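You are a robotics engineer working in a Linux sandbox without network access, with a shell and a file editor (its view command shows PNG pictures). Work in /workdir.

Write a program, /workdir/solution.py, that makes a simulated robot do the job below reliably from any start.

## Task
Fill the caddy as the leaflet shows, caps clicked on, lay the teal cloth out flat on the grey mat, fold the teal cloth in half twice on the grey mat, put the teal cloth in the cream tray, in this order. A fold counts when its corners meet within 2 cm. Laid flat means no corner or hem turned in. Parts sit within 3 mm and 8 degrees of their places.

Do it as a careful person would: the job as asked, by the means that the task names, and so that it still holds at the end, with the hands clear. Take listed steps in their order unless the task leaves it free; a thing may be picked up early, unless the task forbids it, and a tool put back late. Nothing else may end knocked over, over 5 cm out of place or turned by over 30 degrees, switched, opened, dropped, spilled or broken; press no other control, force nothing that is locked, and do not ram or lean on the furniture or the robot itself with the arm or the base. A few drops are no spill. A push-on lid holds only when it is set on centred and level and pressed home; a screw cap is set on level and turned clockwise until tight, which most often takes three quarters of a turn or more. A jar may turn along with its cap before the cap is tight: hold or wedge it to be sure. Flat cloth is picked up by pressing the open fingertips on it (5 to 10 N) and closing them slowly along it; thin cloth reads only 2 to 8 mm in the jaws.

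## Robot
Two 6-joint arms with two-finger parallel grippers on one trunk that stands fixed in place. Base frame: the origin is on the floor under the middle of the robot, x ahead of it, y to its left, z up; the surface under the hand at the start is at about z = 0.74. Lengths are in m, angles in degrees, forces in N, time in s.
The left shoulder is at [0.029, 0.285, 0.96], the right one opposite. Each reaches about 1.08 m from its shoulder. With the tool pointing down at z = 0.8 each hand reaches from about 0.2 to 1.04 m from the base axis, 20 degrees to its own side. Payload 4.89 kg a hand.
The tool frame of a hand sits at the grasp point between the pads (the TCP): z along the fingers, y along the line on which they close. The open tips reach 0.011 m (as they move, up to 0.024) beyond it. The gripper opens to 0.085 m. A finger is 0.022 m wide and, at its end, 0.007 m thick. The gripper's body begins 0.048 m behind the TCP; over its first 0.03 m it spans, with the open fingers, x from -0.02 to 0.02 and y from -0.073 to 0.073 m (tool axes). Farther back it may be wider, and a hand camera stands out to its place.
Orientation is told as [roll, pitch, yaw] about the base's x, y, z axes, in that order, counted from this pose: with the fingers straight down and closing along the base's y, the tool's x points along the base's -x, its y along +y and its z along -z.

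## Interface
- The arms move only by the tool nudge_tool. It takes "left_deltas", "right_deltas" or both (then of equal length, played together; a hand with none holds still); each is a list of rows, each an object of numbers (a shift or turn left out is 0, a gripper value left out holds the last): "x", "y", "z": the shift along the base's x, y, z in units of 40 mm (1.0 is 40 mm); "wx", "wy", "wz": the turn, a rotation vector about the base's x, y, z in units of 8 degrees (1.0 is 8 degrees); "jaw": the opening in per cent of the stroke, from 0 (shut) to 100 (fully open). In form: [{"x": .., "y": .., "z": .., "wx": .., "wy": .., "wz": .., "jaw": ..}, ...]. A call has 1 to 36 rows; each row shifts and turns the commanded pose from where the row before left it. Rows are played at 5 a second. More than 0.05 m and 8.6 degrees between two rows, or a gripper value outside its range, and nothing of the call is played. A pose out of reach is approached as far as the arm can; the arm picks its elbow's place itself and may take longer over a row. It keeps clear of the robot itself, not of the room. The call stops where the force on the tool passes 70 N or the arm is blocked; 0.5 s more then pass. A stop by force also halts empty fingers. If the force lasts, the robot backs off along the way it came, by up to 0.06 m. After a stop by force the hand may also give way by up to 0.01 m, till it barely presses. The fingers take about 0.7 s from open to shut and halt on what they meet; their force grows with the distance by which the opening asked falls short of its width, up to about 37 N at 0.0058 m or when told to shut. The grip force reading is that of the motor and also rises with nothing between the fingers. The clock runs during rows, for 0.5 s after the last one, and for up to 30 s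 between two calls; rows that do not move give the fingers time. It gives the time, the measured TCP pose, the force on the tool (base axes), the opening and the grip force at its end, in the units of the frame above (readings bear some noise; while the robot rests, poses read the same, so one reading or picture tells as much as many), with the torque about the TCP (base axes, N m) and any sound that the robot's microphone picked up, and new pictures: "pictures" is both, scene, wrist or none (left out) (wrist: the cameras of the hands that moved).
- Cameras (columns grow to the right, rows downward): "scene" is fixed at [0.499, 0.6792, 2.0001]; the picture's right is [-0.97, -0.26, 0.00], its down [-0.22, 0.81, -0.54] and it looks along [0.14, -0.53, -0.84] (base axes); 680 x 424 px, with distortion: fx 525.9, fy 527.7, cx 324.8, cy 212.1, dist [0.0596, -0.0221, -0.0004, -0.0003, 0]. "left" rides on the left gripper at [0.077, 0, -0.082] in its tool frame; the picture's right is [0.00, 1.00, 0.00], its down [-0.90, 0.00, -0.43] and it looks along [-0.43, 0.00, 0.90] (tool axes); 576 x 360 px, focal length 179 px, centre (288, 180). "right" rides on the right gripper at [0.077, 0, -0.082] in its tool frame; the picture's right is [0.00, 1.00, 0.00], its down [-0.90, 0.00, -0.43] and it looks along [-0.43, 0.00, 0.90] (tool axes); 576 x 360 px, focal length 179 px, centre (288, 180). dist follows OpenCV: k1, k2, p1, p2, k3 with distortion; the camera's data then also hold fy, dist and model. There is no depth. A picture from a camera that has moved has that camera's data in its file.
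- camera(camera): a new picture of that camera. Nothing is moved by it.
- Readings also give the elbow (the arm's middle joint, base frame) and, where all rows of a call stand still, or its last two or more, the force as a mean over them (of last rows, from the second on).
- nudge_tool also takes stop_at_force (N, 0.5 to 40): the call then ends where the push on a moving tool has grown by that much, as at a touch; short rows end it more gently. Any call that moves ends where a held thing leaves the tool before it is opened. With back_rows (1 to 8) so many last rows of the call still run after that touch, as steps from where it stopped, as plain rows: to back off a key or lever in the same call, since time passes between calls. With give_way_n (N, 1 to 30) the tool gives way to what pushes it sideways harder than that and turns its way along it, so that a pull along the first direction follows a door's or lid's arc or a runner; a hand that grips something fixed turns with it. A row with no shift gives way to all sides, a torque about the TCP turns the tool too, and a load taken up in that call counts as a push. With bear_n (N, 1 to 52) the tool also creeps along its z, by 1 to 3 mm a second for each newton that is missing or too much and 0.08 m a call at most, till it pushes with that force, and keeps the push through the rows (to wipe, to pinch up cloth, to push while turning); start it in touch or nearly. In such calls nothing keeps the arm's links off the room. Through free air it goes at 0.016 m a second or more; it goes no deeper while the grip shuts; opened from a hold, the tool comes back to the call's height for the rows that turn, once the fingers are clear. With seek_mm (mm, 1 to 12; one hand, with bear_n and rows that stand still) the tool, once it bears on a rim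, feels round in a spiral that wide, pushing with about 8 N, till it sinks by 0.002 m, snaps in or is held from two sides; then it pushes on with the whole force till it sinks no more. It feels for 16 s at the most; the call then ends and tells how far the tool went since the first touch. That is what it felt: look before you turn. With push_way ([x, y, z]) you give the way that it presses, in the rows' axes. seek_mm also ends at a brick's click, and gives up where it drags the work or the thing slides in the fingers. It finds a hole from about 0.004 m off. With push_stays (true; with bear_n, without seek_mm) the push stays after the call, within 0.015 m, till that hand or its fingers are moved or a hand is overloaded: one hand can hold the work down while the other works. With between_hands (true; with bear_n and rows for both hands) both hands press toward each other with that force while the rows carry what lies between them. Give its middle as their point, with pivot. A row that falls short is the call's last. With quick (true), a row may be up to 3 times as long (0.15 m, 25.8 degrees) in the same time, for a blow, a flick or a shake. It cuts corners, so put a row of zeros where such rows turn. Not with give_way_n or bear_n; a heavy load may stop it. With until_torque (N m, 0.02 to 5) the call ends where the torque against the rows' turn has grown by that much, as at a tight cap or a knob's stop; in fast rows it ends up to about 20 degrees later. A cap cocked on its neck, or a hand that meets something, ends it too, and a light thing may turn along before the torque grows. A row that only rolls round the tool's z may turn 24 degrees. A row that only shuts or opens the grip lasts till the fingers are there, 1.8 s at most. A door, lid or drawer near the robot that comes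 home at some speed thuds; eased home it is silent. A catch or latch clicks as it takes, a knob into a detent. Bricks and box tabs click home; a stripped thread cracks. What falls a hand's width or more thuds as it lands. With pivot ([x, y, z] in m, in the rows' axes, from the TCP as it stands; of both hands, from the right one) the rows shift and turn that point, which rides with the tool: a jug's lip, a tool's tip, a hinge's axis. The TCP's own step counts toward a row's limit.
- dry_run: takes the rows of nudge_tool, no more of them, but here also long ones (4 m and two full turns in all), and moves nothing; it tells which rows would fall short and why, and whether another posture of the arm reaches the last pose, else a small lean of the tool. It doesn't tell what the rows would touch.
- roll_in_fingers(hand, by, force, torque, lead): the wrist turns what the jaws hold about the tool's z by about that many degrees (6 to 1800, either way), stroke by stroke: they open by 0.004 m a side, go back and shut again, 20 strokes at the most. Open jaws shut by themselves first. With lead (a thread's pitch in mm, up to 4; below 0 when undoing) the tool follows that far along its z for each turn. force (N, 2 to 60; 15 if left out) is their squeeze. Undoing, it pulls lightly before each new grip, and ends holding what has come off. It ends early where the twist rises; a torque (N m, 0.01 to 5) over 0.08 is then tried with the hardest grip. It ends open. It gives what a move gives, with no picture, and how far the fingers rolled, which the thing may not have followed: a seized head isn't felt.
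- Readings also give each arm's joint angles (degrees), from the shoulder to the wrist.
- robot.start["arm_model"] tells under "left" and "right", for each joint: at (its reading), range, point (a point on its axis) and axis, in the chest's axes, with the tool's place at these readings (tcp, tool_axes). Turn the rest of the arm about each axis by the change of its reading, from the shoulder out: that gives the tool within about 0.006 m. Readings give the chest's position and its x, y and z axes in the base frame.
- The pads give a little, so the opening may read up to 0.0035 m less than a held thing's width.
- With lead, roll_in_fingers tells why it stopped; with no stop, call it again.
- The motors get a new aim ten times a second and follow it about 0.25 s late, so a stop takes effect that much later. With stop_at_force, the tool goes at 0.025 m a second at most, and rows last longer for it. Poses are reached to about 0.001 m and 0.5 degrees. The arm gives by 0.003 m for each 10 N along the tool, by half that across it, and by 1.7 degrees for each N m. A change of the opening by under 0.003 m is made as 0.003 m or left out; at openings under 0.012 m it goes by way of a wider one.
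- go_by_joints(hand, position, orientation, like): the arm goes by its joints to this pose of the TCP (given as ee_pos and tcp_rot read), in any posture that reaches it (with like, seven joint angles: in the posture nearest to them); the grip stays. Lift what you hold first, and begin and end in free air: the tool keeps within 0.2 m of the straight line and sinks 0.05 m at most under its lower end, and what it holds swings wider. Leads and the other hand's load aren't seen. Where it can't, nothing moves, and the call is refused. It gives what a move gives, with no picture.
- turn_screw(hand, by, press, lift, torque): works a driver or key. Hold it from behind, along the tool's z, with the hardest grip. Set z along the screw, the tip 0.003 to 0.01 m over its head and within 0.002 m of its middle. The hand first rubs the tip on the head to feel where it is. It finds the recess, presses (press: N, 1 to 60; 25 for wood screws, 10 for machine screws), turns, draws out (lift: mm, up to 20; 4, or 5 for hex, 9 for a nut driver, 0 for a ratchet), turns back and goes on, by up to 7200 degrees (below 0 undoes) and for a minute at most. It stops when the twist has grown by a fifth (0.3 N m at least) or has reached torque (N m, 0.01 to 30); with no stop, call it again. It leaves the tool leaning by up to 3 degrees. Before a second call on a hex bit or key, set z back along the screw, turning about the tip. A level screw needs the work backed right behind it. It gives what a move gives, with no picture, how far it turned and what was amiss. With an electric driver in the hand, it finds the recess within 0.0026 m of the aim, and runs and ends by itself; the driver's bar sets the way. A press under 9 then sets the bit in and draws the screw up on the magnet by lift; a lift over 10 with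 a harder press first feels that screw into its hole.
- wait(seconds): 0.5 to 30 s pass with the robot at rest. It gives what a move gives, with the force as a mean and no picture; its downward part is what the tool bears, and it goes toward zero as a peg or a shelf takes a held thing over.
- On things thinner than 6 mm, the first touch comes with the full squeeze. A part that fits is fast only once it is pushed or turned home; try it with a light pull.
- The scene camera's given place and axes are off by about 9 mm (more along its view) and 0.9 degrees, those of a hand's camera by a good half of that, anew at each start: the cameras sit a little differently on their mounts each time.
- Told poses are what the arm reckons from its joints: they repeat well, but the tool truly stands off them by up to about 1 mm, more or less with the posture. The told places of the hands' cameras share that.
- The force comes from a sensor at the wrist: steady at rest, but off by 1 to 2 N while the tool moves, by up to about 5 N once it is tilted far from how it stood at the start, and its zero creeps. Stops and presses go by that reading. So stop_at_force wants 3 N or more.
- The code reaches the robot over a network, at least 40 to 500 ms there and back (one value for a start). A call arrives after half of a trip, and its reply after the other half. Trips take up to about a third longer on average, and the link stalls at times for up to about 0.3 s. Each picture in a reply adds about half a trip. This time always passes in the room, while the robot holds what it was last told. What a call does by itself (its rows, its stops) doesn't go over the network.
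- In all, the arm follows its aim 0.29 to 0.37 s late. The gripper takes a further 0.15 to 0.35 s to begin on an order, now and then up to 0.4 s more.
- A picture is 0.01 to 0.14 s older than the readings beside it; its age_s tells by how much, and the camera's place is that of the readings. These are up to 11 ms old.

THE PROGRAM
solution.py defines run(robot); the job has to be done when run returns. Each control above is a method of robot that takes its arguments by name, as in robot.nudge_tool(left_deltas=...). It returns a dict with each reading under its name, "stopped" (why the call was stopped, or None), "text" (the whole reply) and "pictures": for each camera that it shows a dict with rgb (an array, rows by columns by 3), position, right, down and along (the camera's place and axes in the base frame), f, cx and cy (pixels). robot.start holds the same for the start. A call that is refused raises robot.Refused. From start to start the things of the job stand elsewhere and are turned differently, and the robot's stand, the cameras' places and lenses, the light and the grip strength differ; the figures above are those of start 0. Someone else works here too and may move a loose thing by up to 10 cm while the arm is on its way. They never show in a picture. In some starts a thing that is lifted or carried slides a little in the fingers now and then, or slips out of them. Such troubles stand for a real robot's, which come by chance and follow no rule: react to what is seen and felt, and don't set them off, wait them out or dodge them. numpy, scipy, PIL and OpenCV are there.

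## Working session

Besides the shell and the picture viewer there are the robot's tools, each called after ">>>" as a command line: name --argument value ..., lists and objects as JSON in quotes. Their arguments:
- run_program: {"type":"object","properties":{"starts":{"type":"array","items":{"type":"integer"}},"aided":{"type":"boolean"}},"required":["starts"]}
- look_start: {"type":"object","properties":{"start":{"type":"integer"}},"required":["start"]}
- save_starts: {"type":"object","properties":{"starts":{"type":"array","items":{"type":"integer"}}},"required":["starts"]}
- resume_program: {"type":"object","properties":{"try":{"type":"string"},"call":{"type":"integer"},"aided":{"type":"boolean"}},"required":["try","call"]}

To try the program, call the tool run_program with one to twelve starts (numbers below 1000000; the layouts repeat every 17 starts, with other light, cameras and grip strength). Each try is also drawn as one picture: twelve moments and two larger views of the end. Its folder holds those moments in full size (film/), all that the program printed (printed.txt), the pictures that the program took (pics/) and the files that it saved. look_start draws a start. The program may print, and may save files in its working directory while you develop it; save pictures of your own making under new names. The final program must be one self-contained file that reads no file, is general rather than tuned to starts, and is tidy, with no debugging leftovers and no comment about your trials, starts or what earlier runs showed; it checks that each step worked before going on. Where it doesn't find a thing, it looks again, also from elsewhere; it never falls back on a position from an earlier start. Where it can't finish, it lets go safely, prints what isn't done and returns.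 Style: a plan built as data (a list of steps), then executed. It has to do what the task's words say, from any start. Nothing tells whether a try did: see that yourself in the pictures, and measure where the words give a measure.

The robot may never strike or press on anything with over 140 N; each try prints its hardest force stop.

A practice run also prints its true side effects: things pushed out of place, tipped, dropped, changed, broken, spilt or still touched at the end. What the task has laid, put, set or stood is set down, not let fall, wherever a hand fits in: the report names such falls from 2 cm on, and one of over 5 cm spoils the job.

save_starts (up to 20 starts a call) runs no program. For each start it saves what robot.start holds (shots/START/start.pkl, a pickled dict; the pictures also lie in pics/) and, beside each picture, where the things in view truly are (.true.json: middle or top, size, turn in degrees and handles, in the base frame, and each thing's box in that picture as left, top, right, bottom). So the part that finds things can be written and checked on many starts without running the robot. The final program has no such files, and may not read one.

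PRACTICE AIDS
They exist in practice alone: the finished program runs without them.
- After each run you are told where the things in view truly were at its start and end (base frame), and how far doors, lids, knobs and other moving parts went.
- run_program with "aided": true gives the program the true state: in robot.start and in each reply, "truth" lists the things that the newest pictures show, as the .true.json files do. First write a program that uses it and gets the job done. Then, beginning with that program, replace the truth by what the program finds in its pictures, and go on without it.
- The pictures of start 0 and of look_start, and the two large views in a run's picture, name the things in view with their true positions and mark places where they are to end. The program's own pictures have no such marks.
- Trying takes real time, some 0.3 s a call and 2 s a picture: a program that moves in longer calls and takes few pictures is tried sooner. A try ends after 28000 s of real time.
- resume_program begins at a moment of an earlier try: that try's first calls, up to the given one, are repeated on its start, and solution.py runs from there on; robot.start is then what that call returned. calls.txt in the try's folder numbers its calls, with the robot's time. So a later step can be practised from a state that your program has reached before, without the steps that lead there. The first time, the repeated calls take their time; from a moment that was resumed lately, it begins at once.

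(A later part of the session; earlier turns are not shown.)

```bash
cd /workdir; cat dev/a_geom.py dev/b_view.py dev/c_rig.py
```

```text
"""Fills the cleaning caddy, then spreads the teal cloth, folds it twice and puts it in the tray."""
from collections import namedtuple

import cv2
import numpy as np
from scipy import ndimage, sparse
from scipy.optimize import least_squares
from scipy.sparse.csgraph import dijkstra
from scipy.spatial.transform import Rotation

HANDS = ("left", "right")
OTHER = {"left": "right", "right": "left"}
SIDE = {"left": 1.0, "right": -1.0}
UP = np.array([0.0, 0.0, 1.0])
DOWNWARD = [0, 0, -1]
FINGERS_DOWN = np.diag([-1.0, 1.0, -1.0])
STROKE = 0.085

TABLE_Z = 0.74
MAT_SIDE, MAT_Z = 0.38, TABLE_Z + 0.002


class Failed(Exception):
    """A step can't be finished."""


# ---------------------------------------------------------------- geometry

def unit(v):
    return np.asarray(v, float) / max(np.linalg.norm(v), 1e-12)


def dist(a, b):
    return float(np.linalg.norm(np.subtract(a, b)))


def at(xy, z):
    return np.array([xy[0], xy[1], z], float)


def heading(degrees):
    return np.array([np.cos(np.radians(degrees)), np.sin(np.radians(degrees))])


def frame(degrees):
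    return np.column_stack([heading(degrees), heading(degrees + 90)])


def bearing(v):
    return float(np.degrees(np.arctan2(v[1], v[0])))


def wrap(degrees, period=360.0):
    return (degrees + period / 2) % period - period / 2


def across(v):
    return np.array([-v[1], v[0]])


def turn(rotvec_degrees):
    return Rotation.from_rotvec(rotvec_degrees, degrees=True).as_matrix()


def rotvec(matrix):
    return Rotation.from_matrix(matrix).as_rotvec(degrees=True)


def down(yaw=0.0, lean=(0.0, 0.0)):
    """Tool axes with the fingers down; lean is the way they point off plumb, its length in degrees."""
    return turn([lean[1], -lean[0], 0.0]) @ turn(yaw * UP) @ FINGERS_DOWN


def tip_reach(gap):
    """How far the finger tips stand beyond the TCP at this opening."""
    link = 0.0572
    return 0.024 - link + np.sqrt(link ** 2 - (gap / 2 - 0.005) ** 2)


class ArmModel:
    """Kinematics of one arm, to tell beforehand which poses it reaches."""

    def __init__(self, model, chest_position, chest_axes):
        chest = np.array(chest_axes, float).T
        self.used = [i for i, axis in enumerate(model["axis"]) if np.any(axis)]
        self.zero = np.array(model["at"])[self.used]
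        self.range = np.array(model["range"])[self.used]
        self.points = np.array(model["point"])[self.used] @ chest.T + chest_position
        self.axes = np.array(model["axis"])[self.used] @ chest.T
        self.tcp = chest @ model["tcp"] + chest_position
        self.tool = chest @ np.array(model["tool_axes"]).T

    def forward(self, joints):
        rotation, shift, axes, points = np.eye(3), np.zeros(3), [], []
        for step, axis, point in zip(turn(self.axes * (joints - self.zero)[:, None]), self.axes, self.points):
            axes.append(rotation @ axis)
            points.append(rotation @ point + shift)
            shift = shift + rotation @ (point - step @ point)
            rotation = rotation @ step
        return rotation @ self.tcp + shift, rotation @ self.tool, np.array(axes), np.array(points)

    def solve(self, position, axes, joints):
        """Joint angles for the pose, near the given ones; None if it is out of easy reach."""
        for _ in range(40):
            tcp, tool, joint_axes, points = self.forward(joints)
            error = np.r_[position - tcp, 0.3 * np.radians(rotvec(axes @ tool.T))]
            if np.linalg.norm(error) < 3e-4:
                within = np.all((joints > self.range[:, 0] + 3) & (joints < self.range[:, 1] - 3))
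                return joints if within and joints[2] > 16 and 20 < joints[4] < 160 else None
            jacobian = np.vstack([np.cross(joint_axes, tcp - points).T, 0.3 * joint_axes.T])
            step = np.degrees(np.linalg.solve(jacobian.T @ jacobian + 1e-4 * np.eye(6), jacobian.T @ error))
            joints = joints + step * min(1.0, 20 / np.abs(step).max())
        return None


# ---------------------------------------------------------------- pictures

MAT_GREY = np.array([160.0, 162.0, 166.0])
# Hue, half its range, and the saturation from which it counts.
HUES = {"red": (0, 12, 0.5), "orange": (24, 12, 0.58), "yellow": (50, 15, 0.48), "green": (128, 32, 0.3),
        "teal": (183, 13, 0.26), "blue": (222, 20, 0.36), "purple": (278, 32, 0.3)}


def ramp(value, zero, one):
    return np.clip((value - zero) / (one - zero), 0, 1)


def disc(radius):
    y, x = np.mgrid[-int(radius):int(radius) + 1, -int(radius):int(radius) + 1]
    return (np.hypot(x, y) <= radius).astype(np.uint8)


class Camera:
    """What has been learnt of a camera: how it really sits on its mount, and its colour cast."""

    def __init__(self):
        self.mount = np.zeros(6)
        self.gain = np.ones(3)


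class View:
    """One picture, with the means to go between its pixels and the base frame."""

    def __init__(self, picture, camera, gap=None):
        self.raw = np.asarray(picture["rgb"], np.float32)
        self.camera = camera
        self.told_axes = Rotation.from_matrix(
            np.column_stack([picture["right"], picture["down"], picture["along"]])).as_matrix()
        self.told_origin = np.array(picture["position"], float)
        self.focal = np.array([picture["f"], picture.get("fy", picture["f"])])
        self.centre = np.array([picture["cx"], picture["cy"]]) - 0.5
        self.radial = np.asarray(picture.get("dist", np.zeros(5)))[:2]
        self.gap = gap
        self.clear = np.ones(self.raw.shape[:2], np.float32)
        self.refresh()

    def refresh(self):
        self.axes, self.origin = self.pose(self.camera.mount)
        self.rgb = self.raw * self.camera.gain.astype(np.float32)
        self.colours = {}
        if self.gap is not None:
            self.hide_gripper(self.gap)

    def pose(self, mount):
        return self.told_axes @ turn(mount[3:]), self.told_origin + self.told_axes @ mount[:3]

    def hide_gripper(self, gap):
        """Marks the pixels that a hand's own gripper may cover."""
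        to_camera = np.array([[0.0, 1.0, 0.0], [-0.903, 0.0, -0.43], [-0.43, 0.0, 0.903]])
        half, tip, mount = gap / 2, tip_reach(gap), self.camera.mount
        boxes = [((-0.022, 0.022), (-0.04, 0.04), (-0.075, -0.046))]
        for s in (-1, 1):
            boxes.append(((-0.011, 0.011), (s * half, s * (half + 0.007)), (tip - 0.04, tip - 0.003)))
            boxes.append(((-0.008, 0.008), (s * half, s * (half + 0.014)), (tip - 0.04, tip - 0.012)))
            boxes.append(((-0.014, 0.014), (s * 0.7 * half, s * (half + 0.028)), (-0.06, tip - 0.041)))
        covered = np.zeros(self.raw.shape[:2], np.uint8)
        for box in boxes:
            corners = np.array(np.meshgrid(*box)).reshape(3, -1).T
            q = ((corners - [0.077, 0.0, -0.082]) @ to_camera.T - mount[:3]) @ turn(mount[3:])
            pixels = q[:, :2] / q[:, 2:] * self.focal + self.centre
            cv2.fillConvexPoly(covered, cv2.convexHull(np.round(pixels).astype(np.int32)), 1)
        self.clear = 1 - cv2.dilate(covered, disc(3 if mount.any() else 18)).astype(np.float32)

    def colour(self, name):
        """How surely each pixel has this colour, from 0 to 1."""
        if name not in self.colours:
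            hue, saturation, value = cv2.split(cv2.cvtColor(cv2.GaussianBlur(self.rgb, (0, 0), 0.5), cv2.COLOR_RGB2HSV))
            if name == "pale":
                likeness = ramp(saturation, 0.26, 0.14) * ramp(value, 70, 100)
            elif name == "wood":
                likeness = ramp(np.abs(wrap(hue - 18)), 25, 15) * ramp(saturation, 0.18, 0.26) * ramp(value, 35, 55)
            elif name == "cream":
                likeness = ramp(np.abs(wrap(hue - 46)), 22, 14) * ramp(saturation, 0.04, 0.09) * ramp(value, 55, 85)
            elif name == "edge":
                likeness = ramp(cv2.morphologyEx(np.log(value * (1 - saturation) + 10), cv2.MORPH_GRADIENT, disc(1)), 0.04, 0.2)
            else:
                middle, width, least = HUES[name]
                likeness = (ramp(np.abs(wrap(hue - middle)), 1.3 * width, 0.7 * width)
                            * ramp(saturation, least - 0.09, least + 0.09) * ramp(saturation * value, 8, 20))
            self.colours[name] = likeness.astype(np.float32)
        return self.colours[name]

    def project(self, points, mount=None):
        axes, origin = (self.axes, self.origin) if mount is None else self.pose(mount)
        q = (np.asarray(points) - origin) @ axes
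        flat = q[..., :2] / np.maximum(q[..., 2:], 1e-4)
        r2 = np.minimum((flat ** 2).sum(-1, keepdims=True), 1.5)
        return flat * (1 + self.radial[0] * r2 + self.radial[1] * r2 ** 2) * self.focal + self.centre

    def rays(self, pixels, mount=None):
        axes = self.axes if mount is None else self.pose(mount)[0]
        flat = (np.asarray(pixels, float) - self.centre) / self.focal
        r2 = (flat ** 2).sum(-1, keepdims=True)
        flat = flat / (1 + self.radial[0] * r2 + self.radial[1] * r2 ** 2)
        return np.concatenate([flat, np.ones_like(r2)], -1) @ axes.T

    def on_plane(self, pixels, z, mount=None):
        origin = self.origin if mount is None else self.pose(mount)[1]
        rays = self.rays(pixels, mount)
        return (origin + rays * (z - origin[2]) / np.minimum(rays[..., 2:], -1e-6))[..., :2]

    def sample(self, pixels, image=None):
        """The image (the colours, if none is given) at these pixels; zero outside the picture."""
        image = self.rgb if image is None else image
        flat = np.clip(pixels, -9, 9999).reshape(-1, 2).astype(np.float32)
        padded = np.pad(flat, ((0, -len(flat) % 1024), (0, 0))).reshape(-1, 1024, 2)
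        values = cv2.remap(image, padded, None, cv2.INTER_LINEAR)
        return values.reshape(-1, *image.shape[2:])[:len(flat)].reshape(pixels.shape[:-1] + image.shape[2:])

    def sees(self, pixels):
        return self.sample(pixels, self.clear) > 0.99


class Grid:
    """A rectangle of the table as a raster: rows run along x, columns along y."""

    def __init__(self, low, high, cell):
        self.low, self.cell = np.array(low, float), cell
        self.xy = np.stack(np.meshgrid(np.arange(low[0], high[0], cell), np.arange(low[1], high[1], cell),
                                       indexing="ij"), -1)

    def pixels(self, view, z):
        return view.project(lifted(self.xy, z))

    def best(self, score):
        return self.xy[np.unravel_index(np.argmax(score), score.shape)].copy()

    def index(self, xy):
        return (np.asarray(xy) - self.low) / self.cell

    def read(self, image, xy):
        return ndimage.map_coordinates(np.asarray(image, np.float32), np.moveaxis(self.index(xy), -1, 0), order=1)


def lifted(xy, z):
    return np.concatenate([xy, np.broadcast_to(z, xy.shape[:-1])[..., None]], -1)


def square_outline(centre, yaw, side, count, margin):
    """Points along the four sides of a square, and the outward direction at each."""
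    normals = np.repeat([heading(yaw + 90 * k) for k in range(4)], count, 0)
    along = np.tile(np.linspace(-1, 1, count) * (side / 2 - margin), 4)[:, None]
    return centre + normals * side / 2 + along * normals[:, ::-1] * [-1, 1], normals


def square_search(grid, image, side, band):
    """Centre, yaw and contrast of the square that is highest in the image just inside its edge, against outside."""
    reach = int(0.75 * side / grid.cell) + int(band / grid.cell) + 1
    offsets = np.stack(np.mgrid[-reach:reach + 1, -reach:reach + 1], -1) * grid.cell
    found = []
    for yaw in np.arange(-45, 45, 3.0):
        edge = np.maximum(np.abs(offsets @ heading(yaw)), np.abs(offsets @ heading(yaw + 90))) - side / 2
        inside, outside = (edge < 0) & (edge > -band), (edge > 0) & (edge < band)
        kernel = (inside / inside.sum() - outside / outside.sum()).astype(np.float32)
        score = cv2.filter2D(image.astype(np.float32), -1, kernel, borderType=cv2.BORDER_CONSTANT)
        found.append((score.max(), yaw, grid.best(score)))
    contrast, yaw, centre = max(found, key=lambda f: f[0])
    return centre, yaw, contrast


def edge_pixels(view, image, points, normals, reach):
    """Where the image falls most steeply on the way outward through each point: pixels, and by how much it falls."""
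    start = view.project(points)
    way = view.project(points + normals * 1e-3) - start
    span = np.clip(np.linalg.norm(way, axis=-1, keepdims=True) * reach / 1e-3, 2.0, 25.0)
    way = way / np.maximum(np.linalg.norm(way, axis=-1, keepdims=True), 1e-9)
    pixels = start[:, None] + (np.linspace(-1, 1, 41) * span)[..., None] * way[:, None]
    fall = view.sample(pixels - 0.8 * way[:, None], image) - view.sample(pixels + 0.8 * way[:, None], image)
    top = fall.max(1, keepdims=True)
    peak = np.argmax(fall, 1)
    close = np.abs(np.arange(41) - peak[:, None]) * span / 20 < 1.8
    weight = np.clip(fall - 0.6 * top, 0, None) * close + 1e-9
    found = (pixels * weight[..., None]).sum(1) / weight.sum(1, keepdims=True)
    seen = view.sees(found - 3 * way) & view.sees(found + 3 * way) & (peak > 0) & (peak < 40)
    return found, np.where(seen, top[:, 0], 0.0), way


def warmth(rgb):
    return (rgb[..., 0] - rgb[..., 2]) / (rgb[..., 0] + rgb[..., 2] + 10)


Square = namedtuple("Square", "centre yaw")


def find_mat(views):
    """The grey mat, roughly: a square of its size that is paler and cooler than the wood around it."""
    grid = Grid((0.1, -0.9), (1.4, 0.9), 0.005)
    total, count = 0.0, 0.0
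    for view in views:
        pixels = grid.pixels(view, MAT_Z)
        rgb, seen = view.sample(pixels), view.sees(pixels)
        wood = np.clip((warmth(rgb) - 0.08) / 0.08, 0, 1)
        pale = np.clip((rgb.min(-1) - 90) / 30, 0, 1) * (1 - wood)
        total, count = total + (pale - wood) * seen, count + seen
    centre, yaw, contrast = square_search(grid, total / np.maximum(count, 1), MAT_SIDE, 0.025)
    return Square(centre, yaw) if contrast > 0.7 else None


def calibrate(camera, views, mat):
    """Fits the camera's mount and the mat's place to the mat's edges in several views; None if they don't agree."""
    values = np.r_[camera.mount, mat.centre, mat.yaw, MAT_SIDE]
    spread = np.r_[[0.006] * 3, [0.8] * 3]
    for reach, tolerance in ((0.03, 3.0), (0.012, 0.7), (0.004, 0.3), (0.003, 0.2)):
        points, normals = square_outline(values[6:8], values[8], values[9], 60, 0.025)
        sides, edges = np.repeat(np.arange(4), 60), []
        for view in views:
            found, fall, way = edge_pixels(view, view.rgb[..., 2].copy(), lifted(points, MAT_Z), lifted(normals, 0), reach)
            inner, outer = view.sample(found - 3 * way), view.sample(found + 3 * way)
            good = (fall > 20) & (warmth(outer) - warmth(inner) > 0.1) & (inner.min(1) > 90)
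            size = np.linalg.norm(view.on_plane(found + way, MAT_Z) - view.on_plane(found, MAT_Z), axis=1)
            edges.append((view, found[good], sides[good], size[good]))

        def misfit(v):
            outward = np.array([heading(v[8] + 90 * k) for k in range(4)])
            off = [(((view.on_plane(found, MAT_Z, v[:6]) - v[6:8]) * outward[side]).sum(1) - v[9] / 2) / size
                   for view, found, side, size in edges]
            return np.concatenate(off + [0.2 * v[:6] / spread, 0.2 * (v[6:8] - mat.centre) / 0.03,
                                         [0.2 * (v[9] - MAT_SIDE) / 0.001]])

        fit = least_squares(misfit, values, loss="cauchy", f_scale=tolerance, x_scale=np.r_[spread, 0.01, 0.01, 1, 0.01])
        values = fit.x
        camera.mount = values[:6]
        for view in views:
            view.refresh()
    seen = np.bincount(np.concatenate([side for _, _, side, _ in edges]), minlength=4)
    if np.sum(np.abs(fit.fun) < 0.4) < 80 * len(views) or seen.min() < 20:
        camera.mount = np.zeros(6)
        return None
    inside = lifted(square_outline(values[6:8], values[8], 0.6 * MAT_SIDE, 30, 0)[0], MAT_Z)
    greys = np.vstack([v.sample(v.project(inside), v.raw)[v.sees(v.project(inside))] for v in views])
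    camera.gain = MAT_GREY / np.median(greys, 0)
    for view in views:
        view.refresh()
    calibrate.fit = fit  #DEV
    return Square(values[6:8], values[8])


# ---------------------------------------------------------------- moving the arms

Pose = namedtuple("Pose", "position axes gap", defaults=(None, None))
ROW_SHIFT, ROW_TURN, MOST_ROWS = 0.04, 8.0, 36


class Rig:
    """The robot, driven by absolute poses."""

    def __init__(self, robot):
        self.robot = robot
        self.reply = robot.start
        self.snaps = 0
        self.cameras = {name: Camera() for name in HANDS + ("scene",)}
        self.models = {hand: ArmModel(robot.start["arm_model"][hand], robot.start["chest position"],
                                      robot.start["chest axes"]) for hand in HANDS}

    def position(self, hand):
        return np.array(self.reply[hand + "_ee_pos"], float)

    def axes(self, hand):
        return Rotation.from_euler("xyz", self.reply[hand + "_tcp_rot"], degrees=True).as_matrix() @ FINGERS_DOWN

    def gap(self, hand):
        return self.reply[hand + "_finger_gap"]

    def force(self, hand):
        return np.array(self.reply.get(hand + "_mean force", self.reply[hand + "_contact_force"]), float)

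    def reaches(self, hand, position, axes):
        model = self.models[hand]
        return model.solve(np.asarray(position), axes, model.zero) is not None

    def leaning(self, hand, positions, axes, level=False):
        """The axes, leant away from the shoulder no more than it takes to reach all the positions.

        With level, both finger tips stay equally high."""
        positions = np.atleast_2d(positions)
        hinge = at(-across(unit(positions.mean(0)[:2] - self.models[hand].points[0, :2])), 0)
        if level:
            hinge = axes[:, 1] * np.sign(hinge @ axes[:, 1])
        for degrees in range(0, 56, 5):
            leant = turn(hinge * degrees) @ axes
            if all(self.reaches(hand, p, leant) for p in positions):
                return leant
        return self.leaning(hand, positions, axes) if level else leant

    def yaw(self, hand):
        return wrap(bearing(self.axes(hand)[:, 1]) - 90)

    def rows(self, paths, step, still):
        """Rows that take each hand through its poses; the hands pass their n-th poses together."""
        now = {hand: Pose(self.position(hand), self.axes(hand), self.gap(hand)) for hand in paths}
        rows = {hand: [] for hand in paths}
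        for k in range(max(map(len, paths.values()))):
            legs = {}
            for hand, path in paths.items():
                goal, here = path[min(k, len(path) - 1)], now[hand]
                now[hand] = Pose(*(old if new is None else new for old, new in zip(here, goal)))
                legs[hand] = (now[hand].position - here.position, self.twist(here.axes, now[hand].axes), goal.gap)
            count = max(1, *(int(np.ceil(max(np.linalg.norm(shift) / step, np.linalg.norm(twist) / ROW_TURN) - 1e-6))
                             for shift, twist, _ in legs.values()))
            for hand, (shift, twist, gap) in legs.items():
                row = dict(zip(("x", "y", "z", "wx", "wy", "wz"),
                               (np.r_[shift / ROW_SHIFT, twist / ROW_TURN] / count).tolist()))
                if gap is not None:
                    row["jaw"] = float(np.clip(100 * gap / STROKE, 0, 100))
                rows[hand] += [dict(row) for _ in range(count)]
        return {hand: rows[hand] + [{} for _ in range(still)] for hand in paths}

    @staticmethod
    def twist(start, goal):
        """The turn between two tool attitudes that doesn't pass the end of the wrist's range."""
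        vector = rotvec(goal @ start.T)
        change = bearing(-goal[:, 0]) - bearing(-start[:, 0])
        if abs(change) > 170 and change * vector[2] < 0 and np.linalg.norm(vector) > 90:
            return vector - 360 * unit(vector)
        return vector

    def play(self, rows, **options):
        count = len(next(iter(rows.values())))
        for first in range(0, count, MOST_ROWS):
            part = {hand + "_deltas": own[first:first + MOST_ROWS] for hand, own in rows.items()}
            self.reply = self.robot.nudge_tool(**part, **options)
            self.snaps += any(sound in str(self.reply.get("heard")) for sound in ("snap", "click"))
            if self.reply["stopped"] or "out of reach" in self.reply["text"]:
                return False
        return True

    def move(self, step=ROW_SHIFT, still=0, options=None, **paths):
        """Moves hands through poses (one or a list each); False if the robot stopped on the way."""
        paths = {hand: [path] if isinstance(path, Pose) else path for hand, path in paths.items()}
        return self.play(self.rows(paths, step, still), **(options or {}))

    def go(self, hand, *poses, step=ROW_SHIFT, still=0, **options):
        return self.move(step, still, options, **{hand: list(poses)})

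    def felt_leave(self):
        return "left the tool" in (self.reply["stopped"] or "")

    def shift(self, step=ROW_SHIFT, still=0, **poses):
        """Moves hands to one pose each, also past a stop for something that left the fingers."""
        for _ in range(4):
            arrived = self.move(step, still, **poses)
            if arrived or not self.felt_leave():
                return arrived
        return False

    def set_gap(self, **gaps):
        rows = {hand: [{"jaw": float(np.clip(100 * gap / STROKE, 0, 100))}] for hand, gap in gaps.items()}
        if not self.play(rows):
            self.play(rows)

    def view(self, name, picture):
        return View(picture, self.cameras[name], self.gap(name) if name in HANDS else None)

    def look(self, name):
        return self.view(name, self.robot.camera(camera=name)["pictures"][name])
```

```bash
cd /workdir; cat dev/g_cloth.py dev/h_handle.py
```

```text
# ---------------------------------------------------------------- seeing the cloth

CLOTH_SIDE = 0.295
CLOTH_Z = MAT_Z + 0.001
Tip = namedtuple("Tip", "xy inward angle hems")


class Outline:
    """The cloth's silhouette on the table, as a closed line of evenly spaced points."""
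    STEP = 0.002

    def __init__(self, grid, mask):
        self.grid, self.mask = grid, mask
        self.area = mask.sum() * grid.cell ** 2
        self.centre = grid.xy[mask].mean(0)
        line = max(cv2.findContours(mask.astype(np.uint8), cv2.RETR_EXTERNAL, cv2.CHAIN_APPROX_NONE)[0], key=len)
        line = ndimage.gaussian_filter1d(grid.low + line[:, 0, ::-1] * grid.cell, 1.0, axis=0, mode="wrap")
        if cv2.contourArea(line.astype(np.float32), oriented=True) < 0:
            line = line[::-1]
        way = np.r_[0, np.cumsum(np.linalg.norm(np.diff(line, axis=0), axis=1))]
        self.points = np.column_stack([np.interp(np.arange(0, way[-1], self.STEP), way, line[:, k]) for k in (0, 1)])

    def along(self, index, length):
        return self.points[(index + int(round(length / self.STEP))) % len(self.points)]

    def tip(self, index, length=0.03):
        xy = self.points[index]
        hems = [unit(self.along(index, s * length) - self.along(index, s * 0.004)) for s in (1, -1)]
        angle = (bearing(hems[1]) - bearing(hems[0])) % 360
        return Tip(xy, heading(bearing(hems[0]) + angle / 2), angle, hems)

    def end(self, way, slack=0.02):
        """The sharpest point among those that lie farthest this way."""
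        reach = self.points @ way
        near = np.flatnonzero(reach > reach.max() - slack)
        return self.tip(min(near, key=lambda k: self.tip(k, 0.016).angle - 1500 * reach[k]))

    def corners(self):
        """The points at which the outline turns by about a right angle."""
        angles = np.array([self.tip(k, 0.024).angle for k in range(len(self.points))])
        sharpest = angles == ndimage.minimum_filter1d(angles, 25, mode="wrap")
        return [self.tip(k, 0.05) for k in np.flatnonzero(sharpest & (angles < 125))]

    def depth(self, xy):
        """How far these points lie inside the outline; below zero, outside."""
        xy = np.atleast_2d(xy)
        away = np.linalg.norm(xy[:, None] - self.points, axis=-1).min(1)
        return np.where(self.grid.read(self.mask, xy) > 0.5, away, -away)

    def edge(self, start, way):
        """Where a ray from inside leaves the cloth."""
        ray = start + np.arange(0, 0.3, 0.0002)[:, None] * way
        return ray[np.argmax(self.grid.read(self.mask, ray) < 0.5)]

    def yaw(self, about=0.0):
        return about + wrap(cv2.minAreaRect((self.points * 1000).astype(np.float32))[2] - about, 90)


class Quad:
    """Four straight hems fitted to an outline. Its own axes u (ahead) and v (left) run from -1 to 1."""
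    SIGNS = ((1, 1), (-1, 1), (-1, -1), (1, -1))

    def __init__(self, outline, about=0.0):
        axes = frame(outline.yaw(about))
        ends = [np.argmax(outline.points @ (axes @ signs)) for signs in self.SIGNS]
        lines = []
        for first, last in zip(ends, np.roll(ends, -1)):
            hem = np.roll(outline.points, -first, 0)[:max((last - first) % len(outline.points), 8)]
            hem = hem[len(hem) // 8:len(hem) - len(hem) // 8]
            line = cv2.fitLine((hem * 1000).astype(np.float32), cv2.DIST_HUBER, 1.5, 0.01, 0.01).ravel().astype(float)
            lines.append((across(line[:2]), across(line[:2]) @ line[2:] / 1000))
        self.corners = np.array([np.linalg.lstsq([a[0], b[0]], [a[1], b[1]], rcond=None)[0]
                                 for a, b in zip(lines[-1:] + lines, lines)])
        self.centre = self.corners.mean(0)
        self.length = (dist(self.point(1, 1), self.point(-1, 1)) + dist(self.point(1, -1), self.point(-1, -1))) / 2
        self.width = (dist(self.point(1, 1), self.point(1, -1)) + dist(self.point(-1, 1), self.point(-1, -1))) / 2
        self.sides = np.linalg.norm(self.corners - np.roll(self.corners, -1, 0), axis=1)
        self.yaw = bearing(self.point(1, 0) - self.point(-1, 0))
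        self.skew = abs(wrap(bearing(self.point(0, 1) - self.point(0, -1)) - self.yaw - 90))
        border = np.vstack([np.linspace(a, b, 40)[7:-7] for a, b in zip(self.corners, np.roll(self.corners, -1, 0))])
        self.ragged = np.abs(outline.depth(border)).max()
        self.lacks = -outline.depth(self.corners)

    def point(self, u, v):
        return sum((1 + u * su) * (1 + v * sv) / 4 * corner for (su, sv), corner in zip(self.SIGNS, self.corners))


def see_cloth(views, grid):
    """The outline of the largest teal patch, or None."""
    mask = (overhead(views, grid, "teal", CLOTH_Z, 12) > 0.5).astype(np.uint8)
    mask = cv2.morphologyEx(cv2.morphologyEx(mask, cv2.MORPH_OPEN, disc(1.5)), cv2.MORPH_CLOSE, disc(0.003 / grid.cell))
    labels, _ = ndimage.label(mask)
    mask = labels == 1 + np.argmax(np.bincount(labels.ravel(), minlength=2)[1:])
    if mask.sum() * grid.cell ** 2 < 0.001:
        return None
    hidden = ~np.any([view.sees(grid.pixels(view, CLOTH_Z)) for view in views], 0)
    hull = cv2.fillConvexPoly(np.zeros(mask.shape, np.uint8), cv2.convexHull(cv2.findNonZero(mask.astype(np.uint8))), 1)
    outline = Outline(grid, ndimage.binary_fill_holes(mask | (hull & cv2.dilate(hidden.astype(np.uint8), disc(3)) > 0)))
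    outline.views = views  #DEV
    return outline


def around(xy, reach=0.3):
    return Grid(xy - reach, xy + reach, 0.001)


def show(name, outline, marks=(), middle=None, reach=0.23):  #DEV
    middle = outline.centre if middle is None else middle  #DEV
    grid = Grid(middle - reach, middle + reach, reach / 200)  #DEV
    total, count = 0, 0  #DEV
    for view in outline.views:  #DEV
        pixels = grid.pixels(view, CLOTH_Z); w = view.sees(pixels)[..., None] + 1e-6 * view.sample(pixels, np.ones_like(view.clear))[..., None]; w = w / np.linalg.norm(lifted(grid.xy, CLOTH_Z) - view.origin, axis=-1)[..., None] ** 12  #DEV
        total, count = total + view.sample(pixels) * w, count + w  #DEV
    image = np.clip(total / (count + 1e-9), 0, 255).astype(np.uint8)[:400, :400][::-1, ::-1, ::-1].copy()  #DEV
    dot = lambda xy: tuple(399 - int(v) for v in np.round(grid.index(xy))[::-1])  #DEV
    for p in outline.points[::3]: cv2.circle(image, dot(p), 0, (0, 255, 255))  #DEV
    for p in marks: cv2.circle(image, dot(p), 3, (0, 0, 255), -1)  #DEV
    t = getattr(globals().get('SPY'), 'truth', {}).get('teal cloth')  #DEV
    for k, p in enumerate(t['own_corners'] if t else []):  #DEV
        cv2.circle(image, dot(p[:2]), 4, (255, 0, 255), 1); cv2.putText(image, str(k), dot(np.array(p[:2]) + [0, .008]), 0, .4, (255, 0, 255))  #DEV
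    if t:  #DEV
        c = np.array(t['own_corners']); d = [int(1000 * dist(c[i], c[j])) for i, j in ((0, 1), (1, 2), (2, 3), (3, 0), (0, 2), (1, 3))]  #DEV
        cv2.putText(image, f"{t['lies_open']} {d}", (2, 394), 0, .5, (255, 255, 0), 1)  #DEV
        note('TRUE', name, round(outline.area, 4), t['lies_open'], d, np.round((c[:, 2] - MAT_Z) * 1000).astype(int), t['top_z'])  #DEV
    keep(name, image)  #DEV


# ---------------------------------------------------------------- handling the cloth

PINCH_FORCE = 8
EMPTY_GAP = 0.0007
LOW_TRAVEL_Z = 0.86


class Lost(Exception):
    """The cloth isn't in the fingers, or doesn't lie as it should."""


def closing_along(way, about=0.0):
    """The yaw nearest to the given one at which the fingers close along this direction."""
    return about + wrap(bearing(way) - 90 - about, 180)


def tips_over(place, hand, xy, height, axes, gap=0.0):
    """The pose with the lowest edge of the finger tips so high over this point of the mat."""
    def tcp(tool):
        return at(xy, MAT_Z + height) - tip_reach(gap) * tool[:, 2] + 0.011 * abs(tool[2, 0]) * UP

    leant = axes
    for _ in range(2):
        leant = place.rig.leaning(hand, [tcp(leant), tcp(leant) + 0.03 * UP], axes, level=height < 0.05)
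    return Pose(tcp(leant), leant)


def tips_of(rig, hand):
    """Where the finger tips are; their height counts from the mat."""
    return rig.position(hand) + tip_reach(rig.gap(hand)) * rig.axes(hand)[:, 2] - MAT_Z * UP


def clear_of_caddy(place, xy, yaw):
    """Whether a hand that is turned so can pinch there without touching what stands in the caddy."""
    return all(clearance(xy, yaw, behind, size, spot, radius) > 0.006 for underside, behind, size in hand_boxes(0.0, 0.03, 0)
               for spot, radius, top in obstacles(place, None) if top > underside)


def rise(place, hands, height, step=0.02, still=0):
    rig = place.rig
    rig.shift(step, still, **{hand: Pose(rig.position(hand) + height * UP) for hand in hands})


def press_on(place, grips, gap, force, clear=0.006, **options):
    """Sets the open finger tips of one or both hands on the cloth. A grip is a point and the tool's axes."""
    rig = place.rig
    low = {hand: tips_over(place, hand, xy, clear, axes, gap) for hand, (xy, axes) in grips.items()}
    place.fly(LOW_TRAVEL_Z, **{hand: Pose(pose.position + 0.03 * UP, pose.axes, gap) for hand, pose in low.items()})
    if any(dist(rig.position(hand), pose.position) > 0.04 for hand, pose in low.items()):
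        raise Lost("the hand doesn't get to the cloth")
    rig.shift(0.015, 1, **low)
    rig.play({hand: [{}] * 5 for hand in grips}, bear_n=force, push_way=DOWNWARD, **options)


def lift_grip(place, hands):
    """Shuts the fingers and lifts them off the mat. Gives the hands that hold cloth."""
    rig = place.rig
    rig.set_gap(**{hand: 0.0 for hand in hands})
    rig.shift(0.008, 2, **{hand: Pose(rig.position(hand) + 0.016 * UP, gap=0.0) for hand in hands})
    note('gaps', {h: (rig.gap(h), rig.reply[h + '_grasp_force']) for h in hands})  #DEV
    return [hand for hand in hands if rig.gap(hand) > EMPTY_GAP]


def pinch(place, grips, gap, clear=0.006, force=PINCH_FORCE):
    """Gathers the cloth under the finger tips and lifts it a little. Gives the hands that hold it."""
    rig = place.rig
    press_on(place, grips, gap, force, clear)
    for _ in range(4):
        now = max(0.013, *map(rig.gap, grips))
        rows = [{"jaw": float(100 * g / STROKE)} for g in np.linspace(now, 0.013, 2 + int(max(now - 0.02, 0) / 0.006))[1:]]
        if rig.play({hand: rows for hand in grips}, bear_n=force, push_way=DOWNWARD):
            break
    return lift_grip(place, grips)


def scoop(place, hand, edge, out, level, travel):
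    """Takes all layers at a point of the cloth's edge: the outer finger, tilted down onto the mat, slides in and pushes
    them up against the inner one. Hand and jaws take short turns, so that this one doesn't shift the top layer."""
    rig, gap = place.rig, travel + 0.004

    def pose(opening, height):
        axes = turn(at(across(out), 0) * np.degrees(np.arcsin(0.003 / (opening + 0.007)))) @ level
        closing = axes[:, 1] * np.sign(axes[:2, 1] @ out)
        pad = at(edge + (opening - travel) * out, MAT_Z + height + 0.007 * abs(axes[2, 1]) + 0.011 * abs(axes[2, 0]))
        return Pose(pad - closing * opening / 2 - tip_reach(opening) * axes[:, 2], axes)

    place.fly(LOW_TRAVEL_Z, **{hand: pose(gap, 0.035)._replace(gap=gap)})
    rig.shift(0.015, 2, **{hand: pose(gap, 0.006)})
    if dist(rig.position(hand), pose(gap, 0.006).position) > 0.006:
        raise Lost("the hand doesn't get to the cloth")
    rig.play({hand: [{}] * 5}, bear_n=PINCH_FORCE, push_way=DOWNWARD)
    height, path = rig.position(hand)[2] - pose(gap, 0.0).position[2], []
    for opening in np.arange(gap - 0.004, 0.0155, -0.004):
        path += [pose(opening + 0.002, height), Pose(None, None, opening)]
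    rig.go(hand, *path, pose(0.012, height), bear_n=PINCH_FORCE, push_way=DOWNWARD)
    return bool(lift_grip(place, [hand]))


def carry(place, *stations, step=ROW_SHIFT, still=0):
    """Takes hands that hold the cloth through stations, each a pose per hand, and makes sure that they still do."""
    rig = place.rig
    for poses in stations:
        rig.shift(step, still, **poses)
        if any(rig.gap(hand) < EMPTY_GAP for hand in poses):
            raise Lost("the cloth slipped from the fingers")
        if any(dist(rig.position(hand), pose.position) > 0.02 for hand, pose in poses.items()):
            raise Lost("the hand is held up")


def sweep(place, stations, step=ROW_SHIFT, still=0):
    """Like carry, but without a halt at the stations."""
    rig = place.rig
    if not rig.move(step, still, **{hand: [poses[hand] for poses in stations] for hand in stations[0]}):
        carry(place, stations[-1], step=step, still=still)
    if any(rig.gap(hand) < EMPTY_GAP for hand in stations[0]):
        raise Lost("the cloth slipped from the fingers")


def release(place, *hands, gap=0.035):
    rig = place.rig
    rig.set_gap(**{hand: gap for hand in hands})
    rig.shift(0.02, **{hand: Pose(rig.position(hand) - 0.05 * rig.axes(hand)[:, 2]) for hand in hands})


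def abreast(place, middle, angle, width, height, axes):
    """Both hands side by side, facing this way, with their finger tips so far apart."""
    return {hand: tips_over(place, hand, middle + SIDE[hand] * width / 2 * heading(angle + 90), height, axes[hand])
            for hand in HANDS}


def aside(place, hand):
    return place.hover(hand, place.spot(-0.12, 0.33 * SIDE[hand]), 0.95)


def look_at_cloth(place, hand, xy, z=0.93):
    outline = see_cloth([place.look_from(hand, place.hover(hand, xy + [0.04, 0.0], z), z)], around(xy))
    if outline is None:
        raise Lost("the cloth isn't where it was laid")
    return outline


def overview(place):
    """The cloth's outline, seen by both hands from over the mat, or else from over the rest of the table."""
    rig, views = place.rig, []
    for ahead, out, z in ((-0.06, 0.11, 1.0), (0.04, 0.3, 1.05), (-0.12, 0.42, 1.05)):
        place.fly(still=2, **{hand: place.hover(hand, place.spot(ahead, out * SIDE[hand]), z) for hand in HANDS})
        views += [rig.look(hand) for hand in HANDS]
        outline = see_cloth(views, place.grid(0.003))
        if outline:
            return see_cloth(views, around(outline.centre))
    raise Failed("the teal cloth is not to be seen on the table")


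def on_mat(place, points, margin=0.0):
    return bool(np.all(np.abs((points - place.mat.centre) @ frame(place.mat.yaw)) < MAT_SIDE / 2 + margin))
```

```bash
cd /workdir; cat dev/i_spread.py
```

```text
# ---------------------------------------------------------------- spreading the cloth

LANE = -0.09
FLAT_AHEAD = -0.02
ALONG_HEM, OFF_HEM = 0.042, 0.022
DIAGONAL = CLOTH_SIDE * 2 ** 0.5


def take_tip(place, hand, tip, along, yaw=0.0, clear=0.008):
    """Pinches the cloth a little way in from a point of its outline: at a corner, on the hem that runs most this way."""
    hem, other_hem = sorted(tip.hems, key=lambda h: -h @ along)
    for more, force in ((0.0, 8), (0.008, 10), (0.014, 12)):
        if 70 < tip.angle < 125:
            xy, way = tip.xy + (ALONG_HEM + more / 2) * hem + OFF_HEM * other_hem, hem
        else:
            xy, way = tip.xy + (0.045 + more / 2) * tip.inward, tip.inward
        usual = closing_along(way, yaw - 20 * SIDE[hand])
        turned = next((y for y in (usual, wrap(usual + 180), 0.0) if clear_of_caddy(place, xy, y)), -90.0)
        if pinch(place, {hand: (xy, down(turned))}, 0.048 + more, clear, force):
            return
    raise Lost("the cloth can't be pinched up")


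def put_down(place, hand):
    rig = place.rig
    rig.shift(0.025, **{hand: tips_over(place, hand, tips_of(rig, hand), 0.012, down(rig.yaw(hand)))})
    release(place, hand)


def trail(place, hand):
    """Lets the cloth hang from the hand and drags it down along the mat: its lowest corner comes to lie last."""
    rig, side, other = place.rig, SIDE[hand], OTHER[hand]
    axes = down(rig.yaw(hand))

    def over(left, height):
        return {hand: tips_over(place, hand, place.spot(LANE, 0.03 + left * side), height, axes)}

    place.fly(**{other: aside(place, other)})
    here = tips_of(rig, hand)
    carry(place, {hand: tips_over(place, hand, here, max(here[2], 0.2), axes)}, over(-0.1, 0.42), still=2)
    carry(place, over(-0.14, 0.37), over(0.17, 0.08), over(0.22, 0.07), step=0.03)
    return look_at_cloth(place, other, place.spot(LANE, -0.06 * side), 0.91)


def take_diagonal(place, hand, doubtful=False):
    """From one hold anywhere, goes from corner to corner till the hands hold two opposite ones. Gives their distance.

    A doubtful first hold is given up in any case."""
    rig = place.rig
    for count in range(8):
        outline, other = trail(place, hand), OTHER[hand]
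        tip = outline.end(-SIDE[hand] * heading(place.mat.yaw + 90))
        length = dist(at(tip.xy, 0), tips_of(rig, hand))
        note('trail', round(length, 3), round(tip.angle), held(place))  #DEV
        show('trail', outline, [tip.xy], place.spot(LANE, 0.03))  #DEV
        if doubtful or length < 0.275:
            put_down(place, hand)
            place.fly(**{hand: aside(place, hand)})
        take_tip(place, other, tip, (-1) ** count * heading(place.mat.yaw))
        if not doubtful and length >= 0.275:
            width = stretch(place, {each: down(rig.yaw(each)) for each in HANDS}, 0.25, DIAGONAL - 0.045)
            if width > 0.28:
                return width
            release(place, hand, gap=0.06)
        hand, doubtful = other, False
    raise Lost("the cloth doesn't hang out to its length")


def stretch(place, axes, height, most):
    """Lifts the cloth with both hands and draws them apart till it is taut. Gives the width at which it just is."""
    rig, middle = place.rig, place.spot(-0.03, 0.0)
    left, right = (tips_of(rig, hand)[:2] for hand in HANDS)
    width = max(0.17, min(dist(left, right), most) - 0.03)
    askew, stations = wrap(bearing(left - right) - 90 - place.mat.yaw), []
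    for share in np.linspace(0, 1, 2 + int(abs(askew) / 25)):
        angle = (1 - share) * askew
        tools = {hand: turn(share * rig.twist(rig.axes(hand), axes[hand])) @ rig.axes(hand) for hand in HANDS}
        stations.append(abreast(place, (1 - share) * (left + right) / 2 + share * middle, place.mat.yaw + angle,
                                np.interp(abs(angle), [30, 60], [width, max(width, dist(left, right))]),
                                np.interp(share, [0, 1], [0.14 - 0.06 * (abs(askew) > 45), height]), tools))
    carry(place, *stations, step=0.03, still=2)

    def pull():
        return (rig.force("right") - rig.force("left"))[:2] @ heading(place.mat.yaw + 90) / 2

    slack = pull()
    while width < most:
        width += 0.012
        carry(place, abreast(place, middle, place.mat.yaw, width, height, axes), still=3)
        if pull() - slack > 0.9:
            break
    note('stretch', round(width, 3), round(pull() - slack, 1), round(slack, 1), held(place))  #DEV
    return width - 0.008 - 0.004 * (pull() - slack)


def drag_down(place, axes, width, way):
    """Lays what hangs from both hands by drawing it toward the robot as they sink; way lists (ahead, height)."""
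    carry(place, *(abreast(place, place.spot(ahead, 0.0), place.mat.yaw, width, height, axes) for ahead, height in way),
          step=0.025)


def take_neighbours(place, width):
    """From two opposite corners, lays a triangle and moves the right hand to its point."""
    rig = place.rig
    axes = {hand: down(rig.yaw(hand)) for hand in HANDS}
    drag_down(place, axes, width, ((0.09, 0.24), (0.09, 0.21), (-0.1, 0.05), (-0.15, 0.014)))
    release(place, "right")
    outline = look_at_cloth(place, "right", place.spot(-0.03, -0.03))
    tip = outline.end(heading(place.mat.yaw))
    show('triangle', outline, [tip.xy], place.spot(-.02, 0))  #DEV
    take_tip(place, "right", tip, -heading(place.mat.yaw + 90), yaw=65)


def whole_hems(place, outline, flaw):
    """Pairs of grips near two corners that a whole hem joins, for both hands to reach; the best first.

    Corners that are held come to lie best, so a hem that ends at the flaw, if one is given, goes before the others."""
    corners, found = [tip for tip in outline.corners() if 65 < tip.angle < 115], []
    for left in corners:
        for right in corners:
            way, length = unit(left.xy - right.xy), dist(left.xy, right.xy)
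            askew = abs(wrap(bearing(way) - place.mat.yaw - 90))
            if not (CLOTH_SIDE - 0.03 < length < CLOTH_SIDE + 0.015 and askew < 100):
                continue
            grips, bent = {}, np.abs(outline.depth(np.linspace(left.xy, right.xy, 30))).max()
            for hand, tip in zip(HANDS, (left, right)):
                hem, other_hem = sorted(tip.hems, key=lambda h: -SIDE[hand] * h @ way)
                xy = tip.xy + ALONG_HEM * hem + OFF_HEM * other_hem
                yaw = closing_along(hem, np.clip(bearing(way) - 90 - 90 * SIDE[hand], -70, 70))
                behind_other_hand = other_hem @ heading(place.mat.yaw) > 0.7
                grips[hand] = (xy, down(yaw, 20 * behind_other_hand * np.sign(other_hem @ heading(yaw)) * heading(yaw)))
                tool = tips_over(place, hand, xy, 0.0, grips[hand][1]).axes
                if not (tool[2, 2] < -0.85 and abs(tool[2, 1]) < 0.05 and place.table.covers(tip.xy, -0.005)
                        and clear_of_caddy(place, xy, yaw)):
                    bent = np.inf
            if bent < 0.025:
                flaws = abs(left.angle - 90) + abs(right.angle - 90) + 1000 * (bent + abs(length - CLOTH_SIDE))
                turned_over = (outline.centre - left.xy) @ across(way) > 0
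                leaves_flaw = flaw is not None and min(dist(flaw, left.xy), dist(flaw, right.xy)) > 0.06
                found.append((flaws + askew / 9 + 25 * turned_over + 50 * leaves_flaw, grips))
    return [grips for _, grips in sorted(found, key=lambda f: f[0])]


def pinch_both(place, grips, gap):
    """Pinches with both hands; one that gets nothing tries again farther in, wider and harder."""
    inward, empty = unit(grips["right"][0] - grips["left"][0]), HANDS
    for count in range(3):
        tries = {hand: (grips[hand][0] + 0.003 * count * SIDE[hand] * inward, grips[hand][1]) for hand in empty}
        holding = pinch(place, tries, gap + 0.006 * count, force=PINCH_FORCE + 2 * count)
        empty = [hand for hand in empty if hand not in holding]
        if not empty:
            return
    raise Lost("the cloth can't be pinched up")


def far_hem_grips(place, outline):
    """Places inside the hem that lies farthest ahead, to draw the cloth by, and the length of that hem."""
    left, right = (outline.end(heading(place.mat.yaw + 45 * SIDE[hand]), 0.008).xy for hand in HANDS)
    way, length = unit(left - right), dist(left, right)
    middle = outline.edge((left + right) / 2 + 0.05 * across(way), -across(way)) + 0.04 * across(way)
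    middle = max((middle, (left + right) / 2 + 0.04 * across(way)), key=lambda xy: xy @ across(way))
    half = max(length / 2 - 0.05, 0.088)
    return {hand: (middle + SIDE[hand] * half * way, down(closing_along(way))) for hand in HANDS}, length


def draw_onto_mat(place, grips, hem_length):
    """With both hands pressing on the cloth, slides it square onto the mat and draws its far hem straight."""
    rig = place.rig
    slack = CLOTH_SIDE - hem_length
    width = dist(grips["left"][0], grips["right"][0]) + (slack if 0 < slack < 0.04 else 0.0)
    goal = {hand: tips_over(place, hand, place.spot(FLAT_AHEAD + CLOTH_SIDE / 2 - 0.04, SIDE[hand] * width / 2), 0.0,
                            down(place.mat.yaw), rig.gap(hand)) for hand in HANDS}
    for _ in range(3):
        if rig.move(0.01, 1, dict(bear_n=9, push_way=DOWNWARD), **goal) or not rig.felt_leave():
            break
    rise(place, HANDS, 0.04)


def lay_over_edge(place):
    """Lays the cloth down with its held hem just beyond the table's edge, where that falls straight by its own weight,
    and slides it back onto the mat. False if too little of it lay on the table: the left hand then still holds it."""
    rig, edge = place.rig, place.table.low[0]
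    askew = wrap(bearing(tips_of(rig, "left") - tips_of(rig, "right")) - place.mat.yaw - 90)
    axes = {hand: down(rig.yaw(hand) - askew) for hand in HANDS}
    width = stretch(place, axes, 0.31, CLOTH_SIDE - 0.03)
    drag_down(place, axes, width, ((edge + 0.29, 0.3), (edge + 0.29, 0.26), (edge + 0.07, 0.045), (edge - 0.03, 0.012)))
    rig.set_gap(right=0.04)
    rise(place, ["right"], 0.06)
    outline = look_at_cloth(place, "right", place.spot(edge + 0.09, -0.05), 0.95)
    grips, hem_length = far_hem_grips(place, outline)
    depth = min((xy - place.spot(edge, 0.0)) @ heading(place.mat.yaw) for xy, _ in grips.values())
    note('edge', round(depth, 3), round(hem_length, 3))  #DEV
    show('edge', outline, [g[0] for g in grips.values()], place.spot(-.06, 0))  #DEV
    if depth < 0.1 or hem_length < 0.17 or outline.depth([xy for xy, _ in grips.values()]).min() < 0.005:
        carry(place, {"left": tips_over(place, "left", tips_of(rig, "left"), 0.06, axes["left"])})
        return False
    press_on(place, {"right": grips["right"]}, 0.07, 6, push_stays=True)
    rig.set_gap(left=0.04)
    rise(place, ["left"], 0.06)
    press_on(place, {"left": grips["left"]}, 0.07, 6)
    draw_onto_mat(place, grips, hem_length)
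    return True


def tauten(place, quad):
    """Presses on two opposite corners and draws them apart by as much as they lack; then the other two."""
    rig = place.rig
    for ahead in (1, -1):
        ends = {hand: quad.point(ahead * SIDE[hand], SIDE[hand]) for hand in HANDS}
        way, slack = unit(ends["left"] - ends["right"]), DIAGONAL - dist(*ends.values())
        grips = {hand: (xy - SIDE[hand] * 0.06 * way, down(closing_along(across(way)))) for hand, xy in ends.items()}
        press_on(place, grips, 0.05, 8)
        out = at(way * np.clip(slack / 2 + 0.003, 0.003, 0.02), 0.0)
        rig.move(0.003, 2, dict(bear_n=8, push_way=DOWNWARD),
                 **{hand: Pose(rig.position(hand) + SIDE[hand] * out) for hand in HANDS})
        rise(place, HANDS, 0.04)


def far_curls(place, quad):
    """How high the two far corners curl up, from how much farther they seem to reach in a flat view than in a steep one."""
    ahead, sights = heading(quad.yaw), {hand: [] for hand in HANDS}
    for behind, z, lean in ((0.02, 0.85, 0), (0.11, 0.79, 25)):
        place.fly(z, 2, **{hand: place.hover(hand, quad.point(1, 0.85 * SIDE[hand]) - behind * ahead, z, quad.yaw,
                                             lean=lean * ahead) for hand in HANDS})
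        for hand in HANDS:
            view, corner = place.rig.look(hand), quad.point(1, SIDE[hand])
            grid, out = around(corner, 0.07), unit(corner - quad.centre)
            teal = view.sample(grid.pixels(view, CLOTH_Z), view.colour("teal")) > 0.5
            teal = cv2.morphologyEx(teal.astype(np.uint8), cv2.MORPH_OPEN, disc(1.5)) > 0
            tip = np.max((grid.xy[teal] - view.origin[:2]) @ out, initial=0.0)
            sights[hand].append((tip + view.origin[:2] @ out, tip / (view.origin[2] - CLOTH_Z)))
        wide(place, 'curl')  #DEV
    rise(place, HANDS, 0.06, ROW_SHIFT)
    curls = {hand: (flat[0] - steep[0]) / max(flat[1] - steep[1], 0.5) for hand, (steep, flat) in sights.items()}
    for hand in HANDS: c = truth(); note('curl', hand, round(1000 * curls[hand], 1), round(1000 * (c[np.argmin(np.linalg.norm(c[:, :2] - quad.point(1, SIDE[hand]), axis=1)), 2] - MAT_Z)))  #DEV
    return curls


def lay_out(place, outline, flaw, setbacks):
    """Picks the cloth up as it lies and lays it out anew; after each setback in a row, by another hold."""
    hems = whole_hems(place, outline, flaw) if outline.area > 0.6 * CLOTH_SIDE ** 2 else []
    if setbacks < len(hems):
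        grips = hems[setbacks]
        show('hem', outline, [g[0] for g in grips.values()], place.spot(-.02, 0)); note('hem', [bearing(g[1][:, 1]) - 90 for g in grips.values()])  #DEV
        pinch_both(place, grips, 0.048)
    else:
        hand = "left" if (outline.centre - place.mat.centre) @ heading(place.mat.yaw + 90) > -0.03 else "right"
        place.fly(**{OTHER[hand]: aside(place, OTHER[hand])})
        if outline.area < 0.5 * CLOTH_SIDE ** 2:
            outline = look_at_cloth(place, hand, outline.centre)
        tip = outline.end(heading(place.mat.yaw + (30 + 70 * ((setbacks - len(hems)) % 3)) * SIDE[hand]))
        show('heap', outline, [tip.xy])  #DEV
        take_tip(place, hand, tip, -heading(place.mat.yaw), clear=0.012)
        take_neighbours(place, take_diagonal(place, hand))
    for _ in range(3):
        if lay_over_edge(place):
            return
        take_neighbours(place, take_diagonal(place, "left", doubtful=True))
    raise Lost("the cloth doesn't hang open")


def let_cloth_go(place):
    """Sets down on the mat whatever the hands still hold of the cloth."""
    rig = place.rig
    holding = [hand for hand in HANDS if EMPTY_GAP < rig.gap(hand) < 0.012]
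    for hand in HANDS:
        if hand not in holding:
            place.fly(**{hand: aside(place, hand)})
    if holding:
        for height in (0.2, 0.02):
            rig.shift(0.03, **{hand: tips_over(place, hand, place.spot(-0.03, 0.18 * SIDE[hand] * (len(holding) - 1) / 2),
                                               height, down(rig.yaw(hand))) for hand in holding})
        release(place, *holding)


def lay_flat(place):
    """Lays the cloth out, and again from a better hold, till all its four hems show straight and at full length."""
    tautened, laid, setbacks = False, 0, 0
    for _ in range(24):
        outline = overview(place)
        quad, share = Quad(outline, place.mat.yaw), outline.area / CLOTH_SIDE ** 2
        note('quad', quad.sides, round(quad.ragged, 4), quad.lacks, round(quad.skew, 1), round(quad.yaw), quad.centre - place.mat.centre)  #DEV
        show('laid', outline, quad.corners, place.spot(-.02, 0))  #DEV
        short, lenience = CLOTH_SIDE - quad.sides.min(), 0.001 * np.clip(laid - 1, 0, 4)
        flaw = quad.corners[np.argmin(np.linalg.norm(quad.corners - quad.centre, axis=1) - quad.lacks)]
        nearly = share > 0.97 and short < 0.016 and on_mat(place, outline.points, 0.02)
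        if nearly and not tautened:
            curls = far_curls(place, quad)
            for hand in HANDS:
                if curls[hand] > 0.009 + 2 * lenience:
                    nearly, flaw = False, quad.point(1, SIDE[hand])
        uneven = max(short, quad.ragged + 0.001, quad.lacks.max() - 0.001)
        if nearly and uneven < (0.009 + lenience if tautened else 0.006) and on_mat(place, outline.points, 0.003):
            return
        try:
            tautened = nearly and not tautened
            if tautened:
                note('TAUTEN')  #DEV
                tauten(place, quad)
            else:
                lay_out(place, outline, flaw if share > 0.93 else None, setbacks + (laid % 3 == 0 < laid))
                laid, setbacks = laid + 1, 0
        except Lost as trouble:
            note('LOST', trouble)  #DEV
            setbacks += 1
            let_cloth_go(place)
    raise Failed("the cloth doesn't come to lie flat")
```

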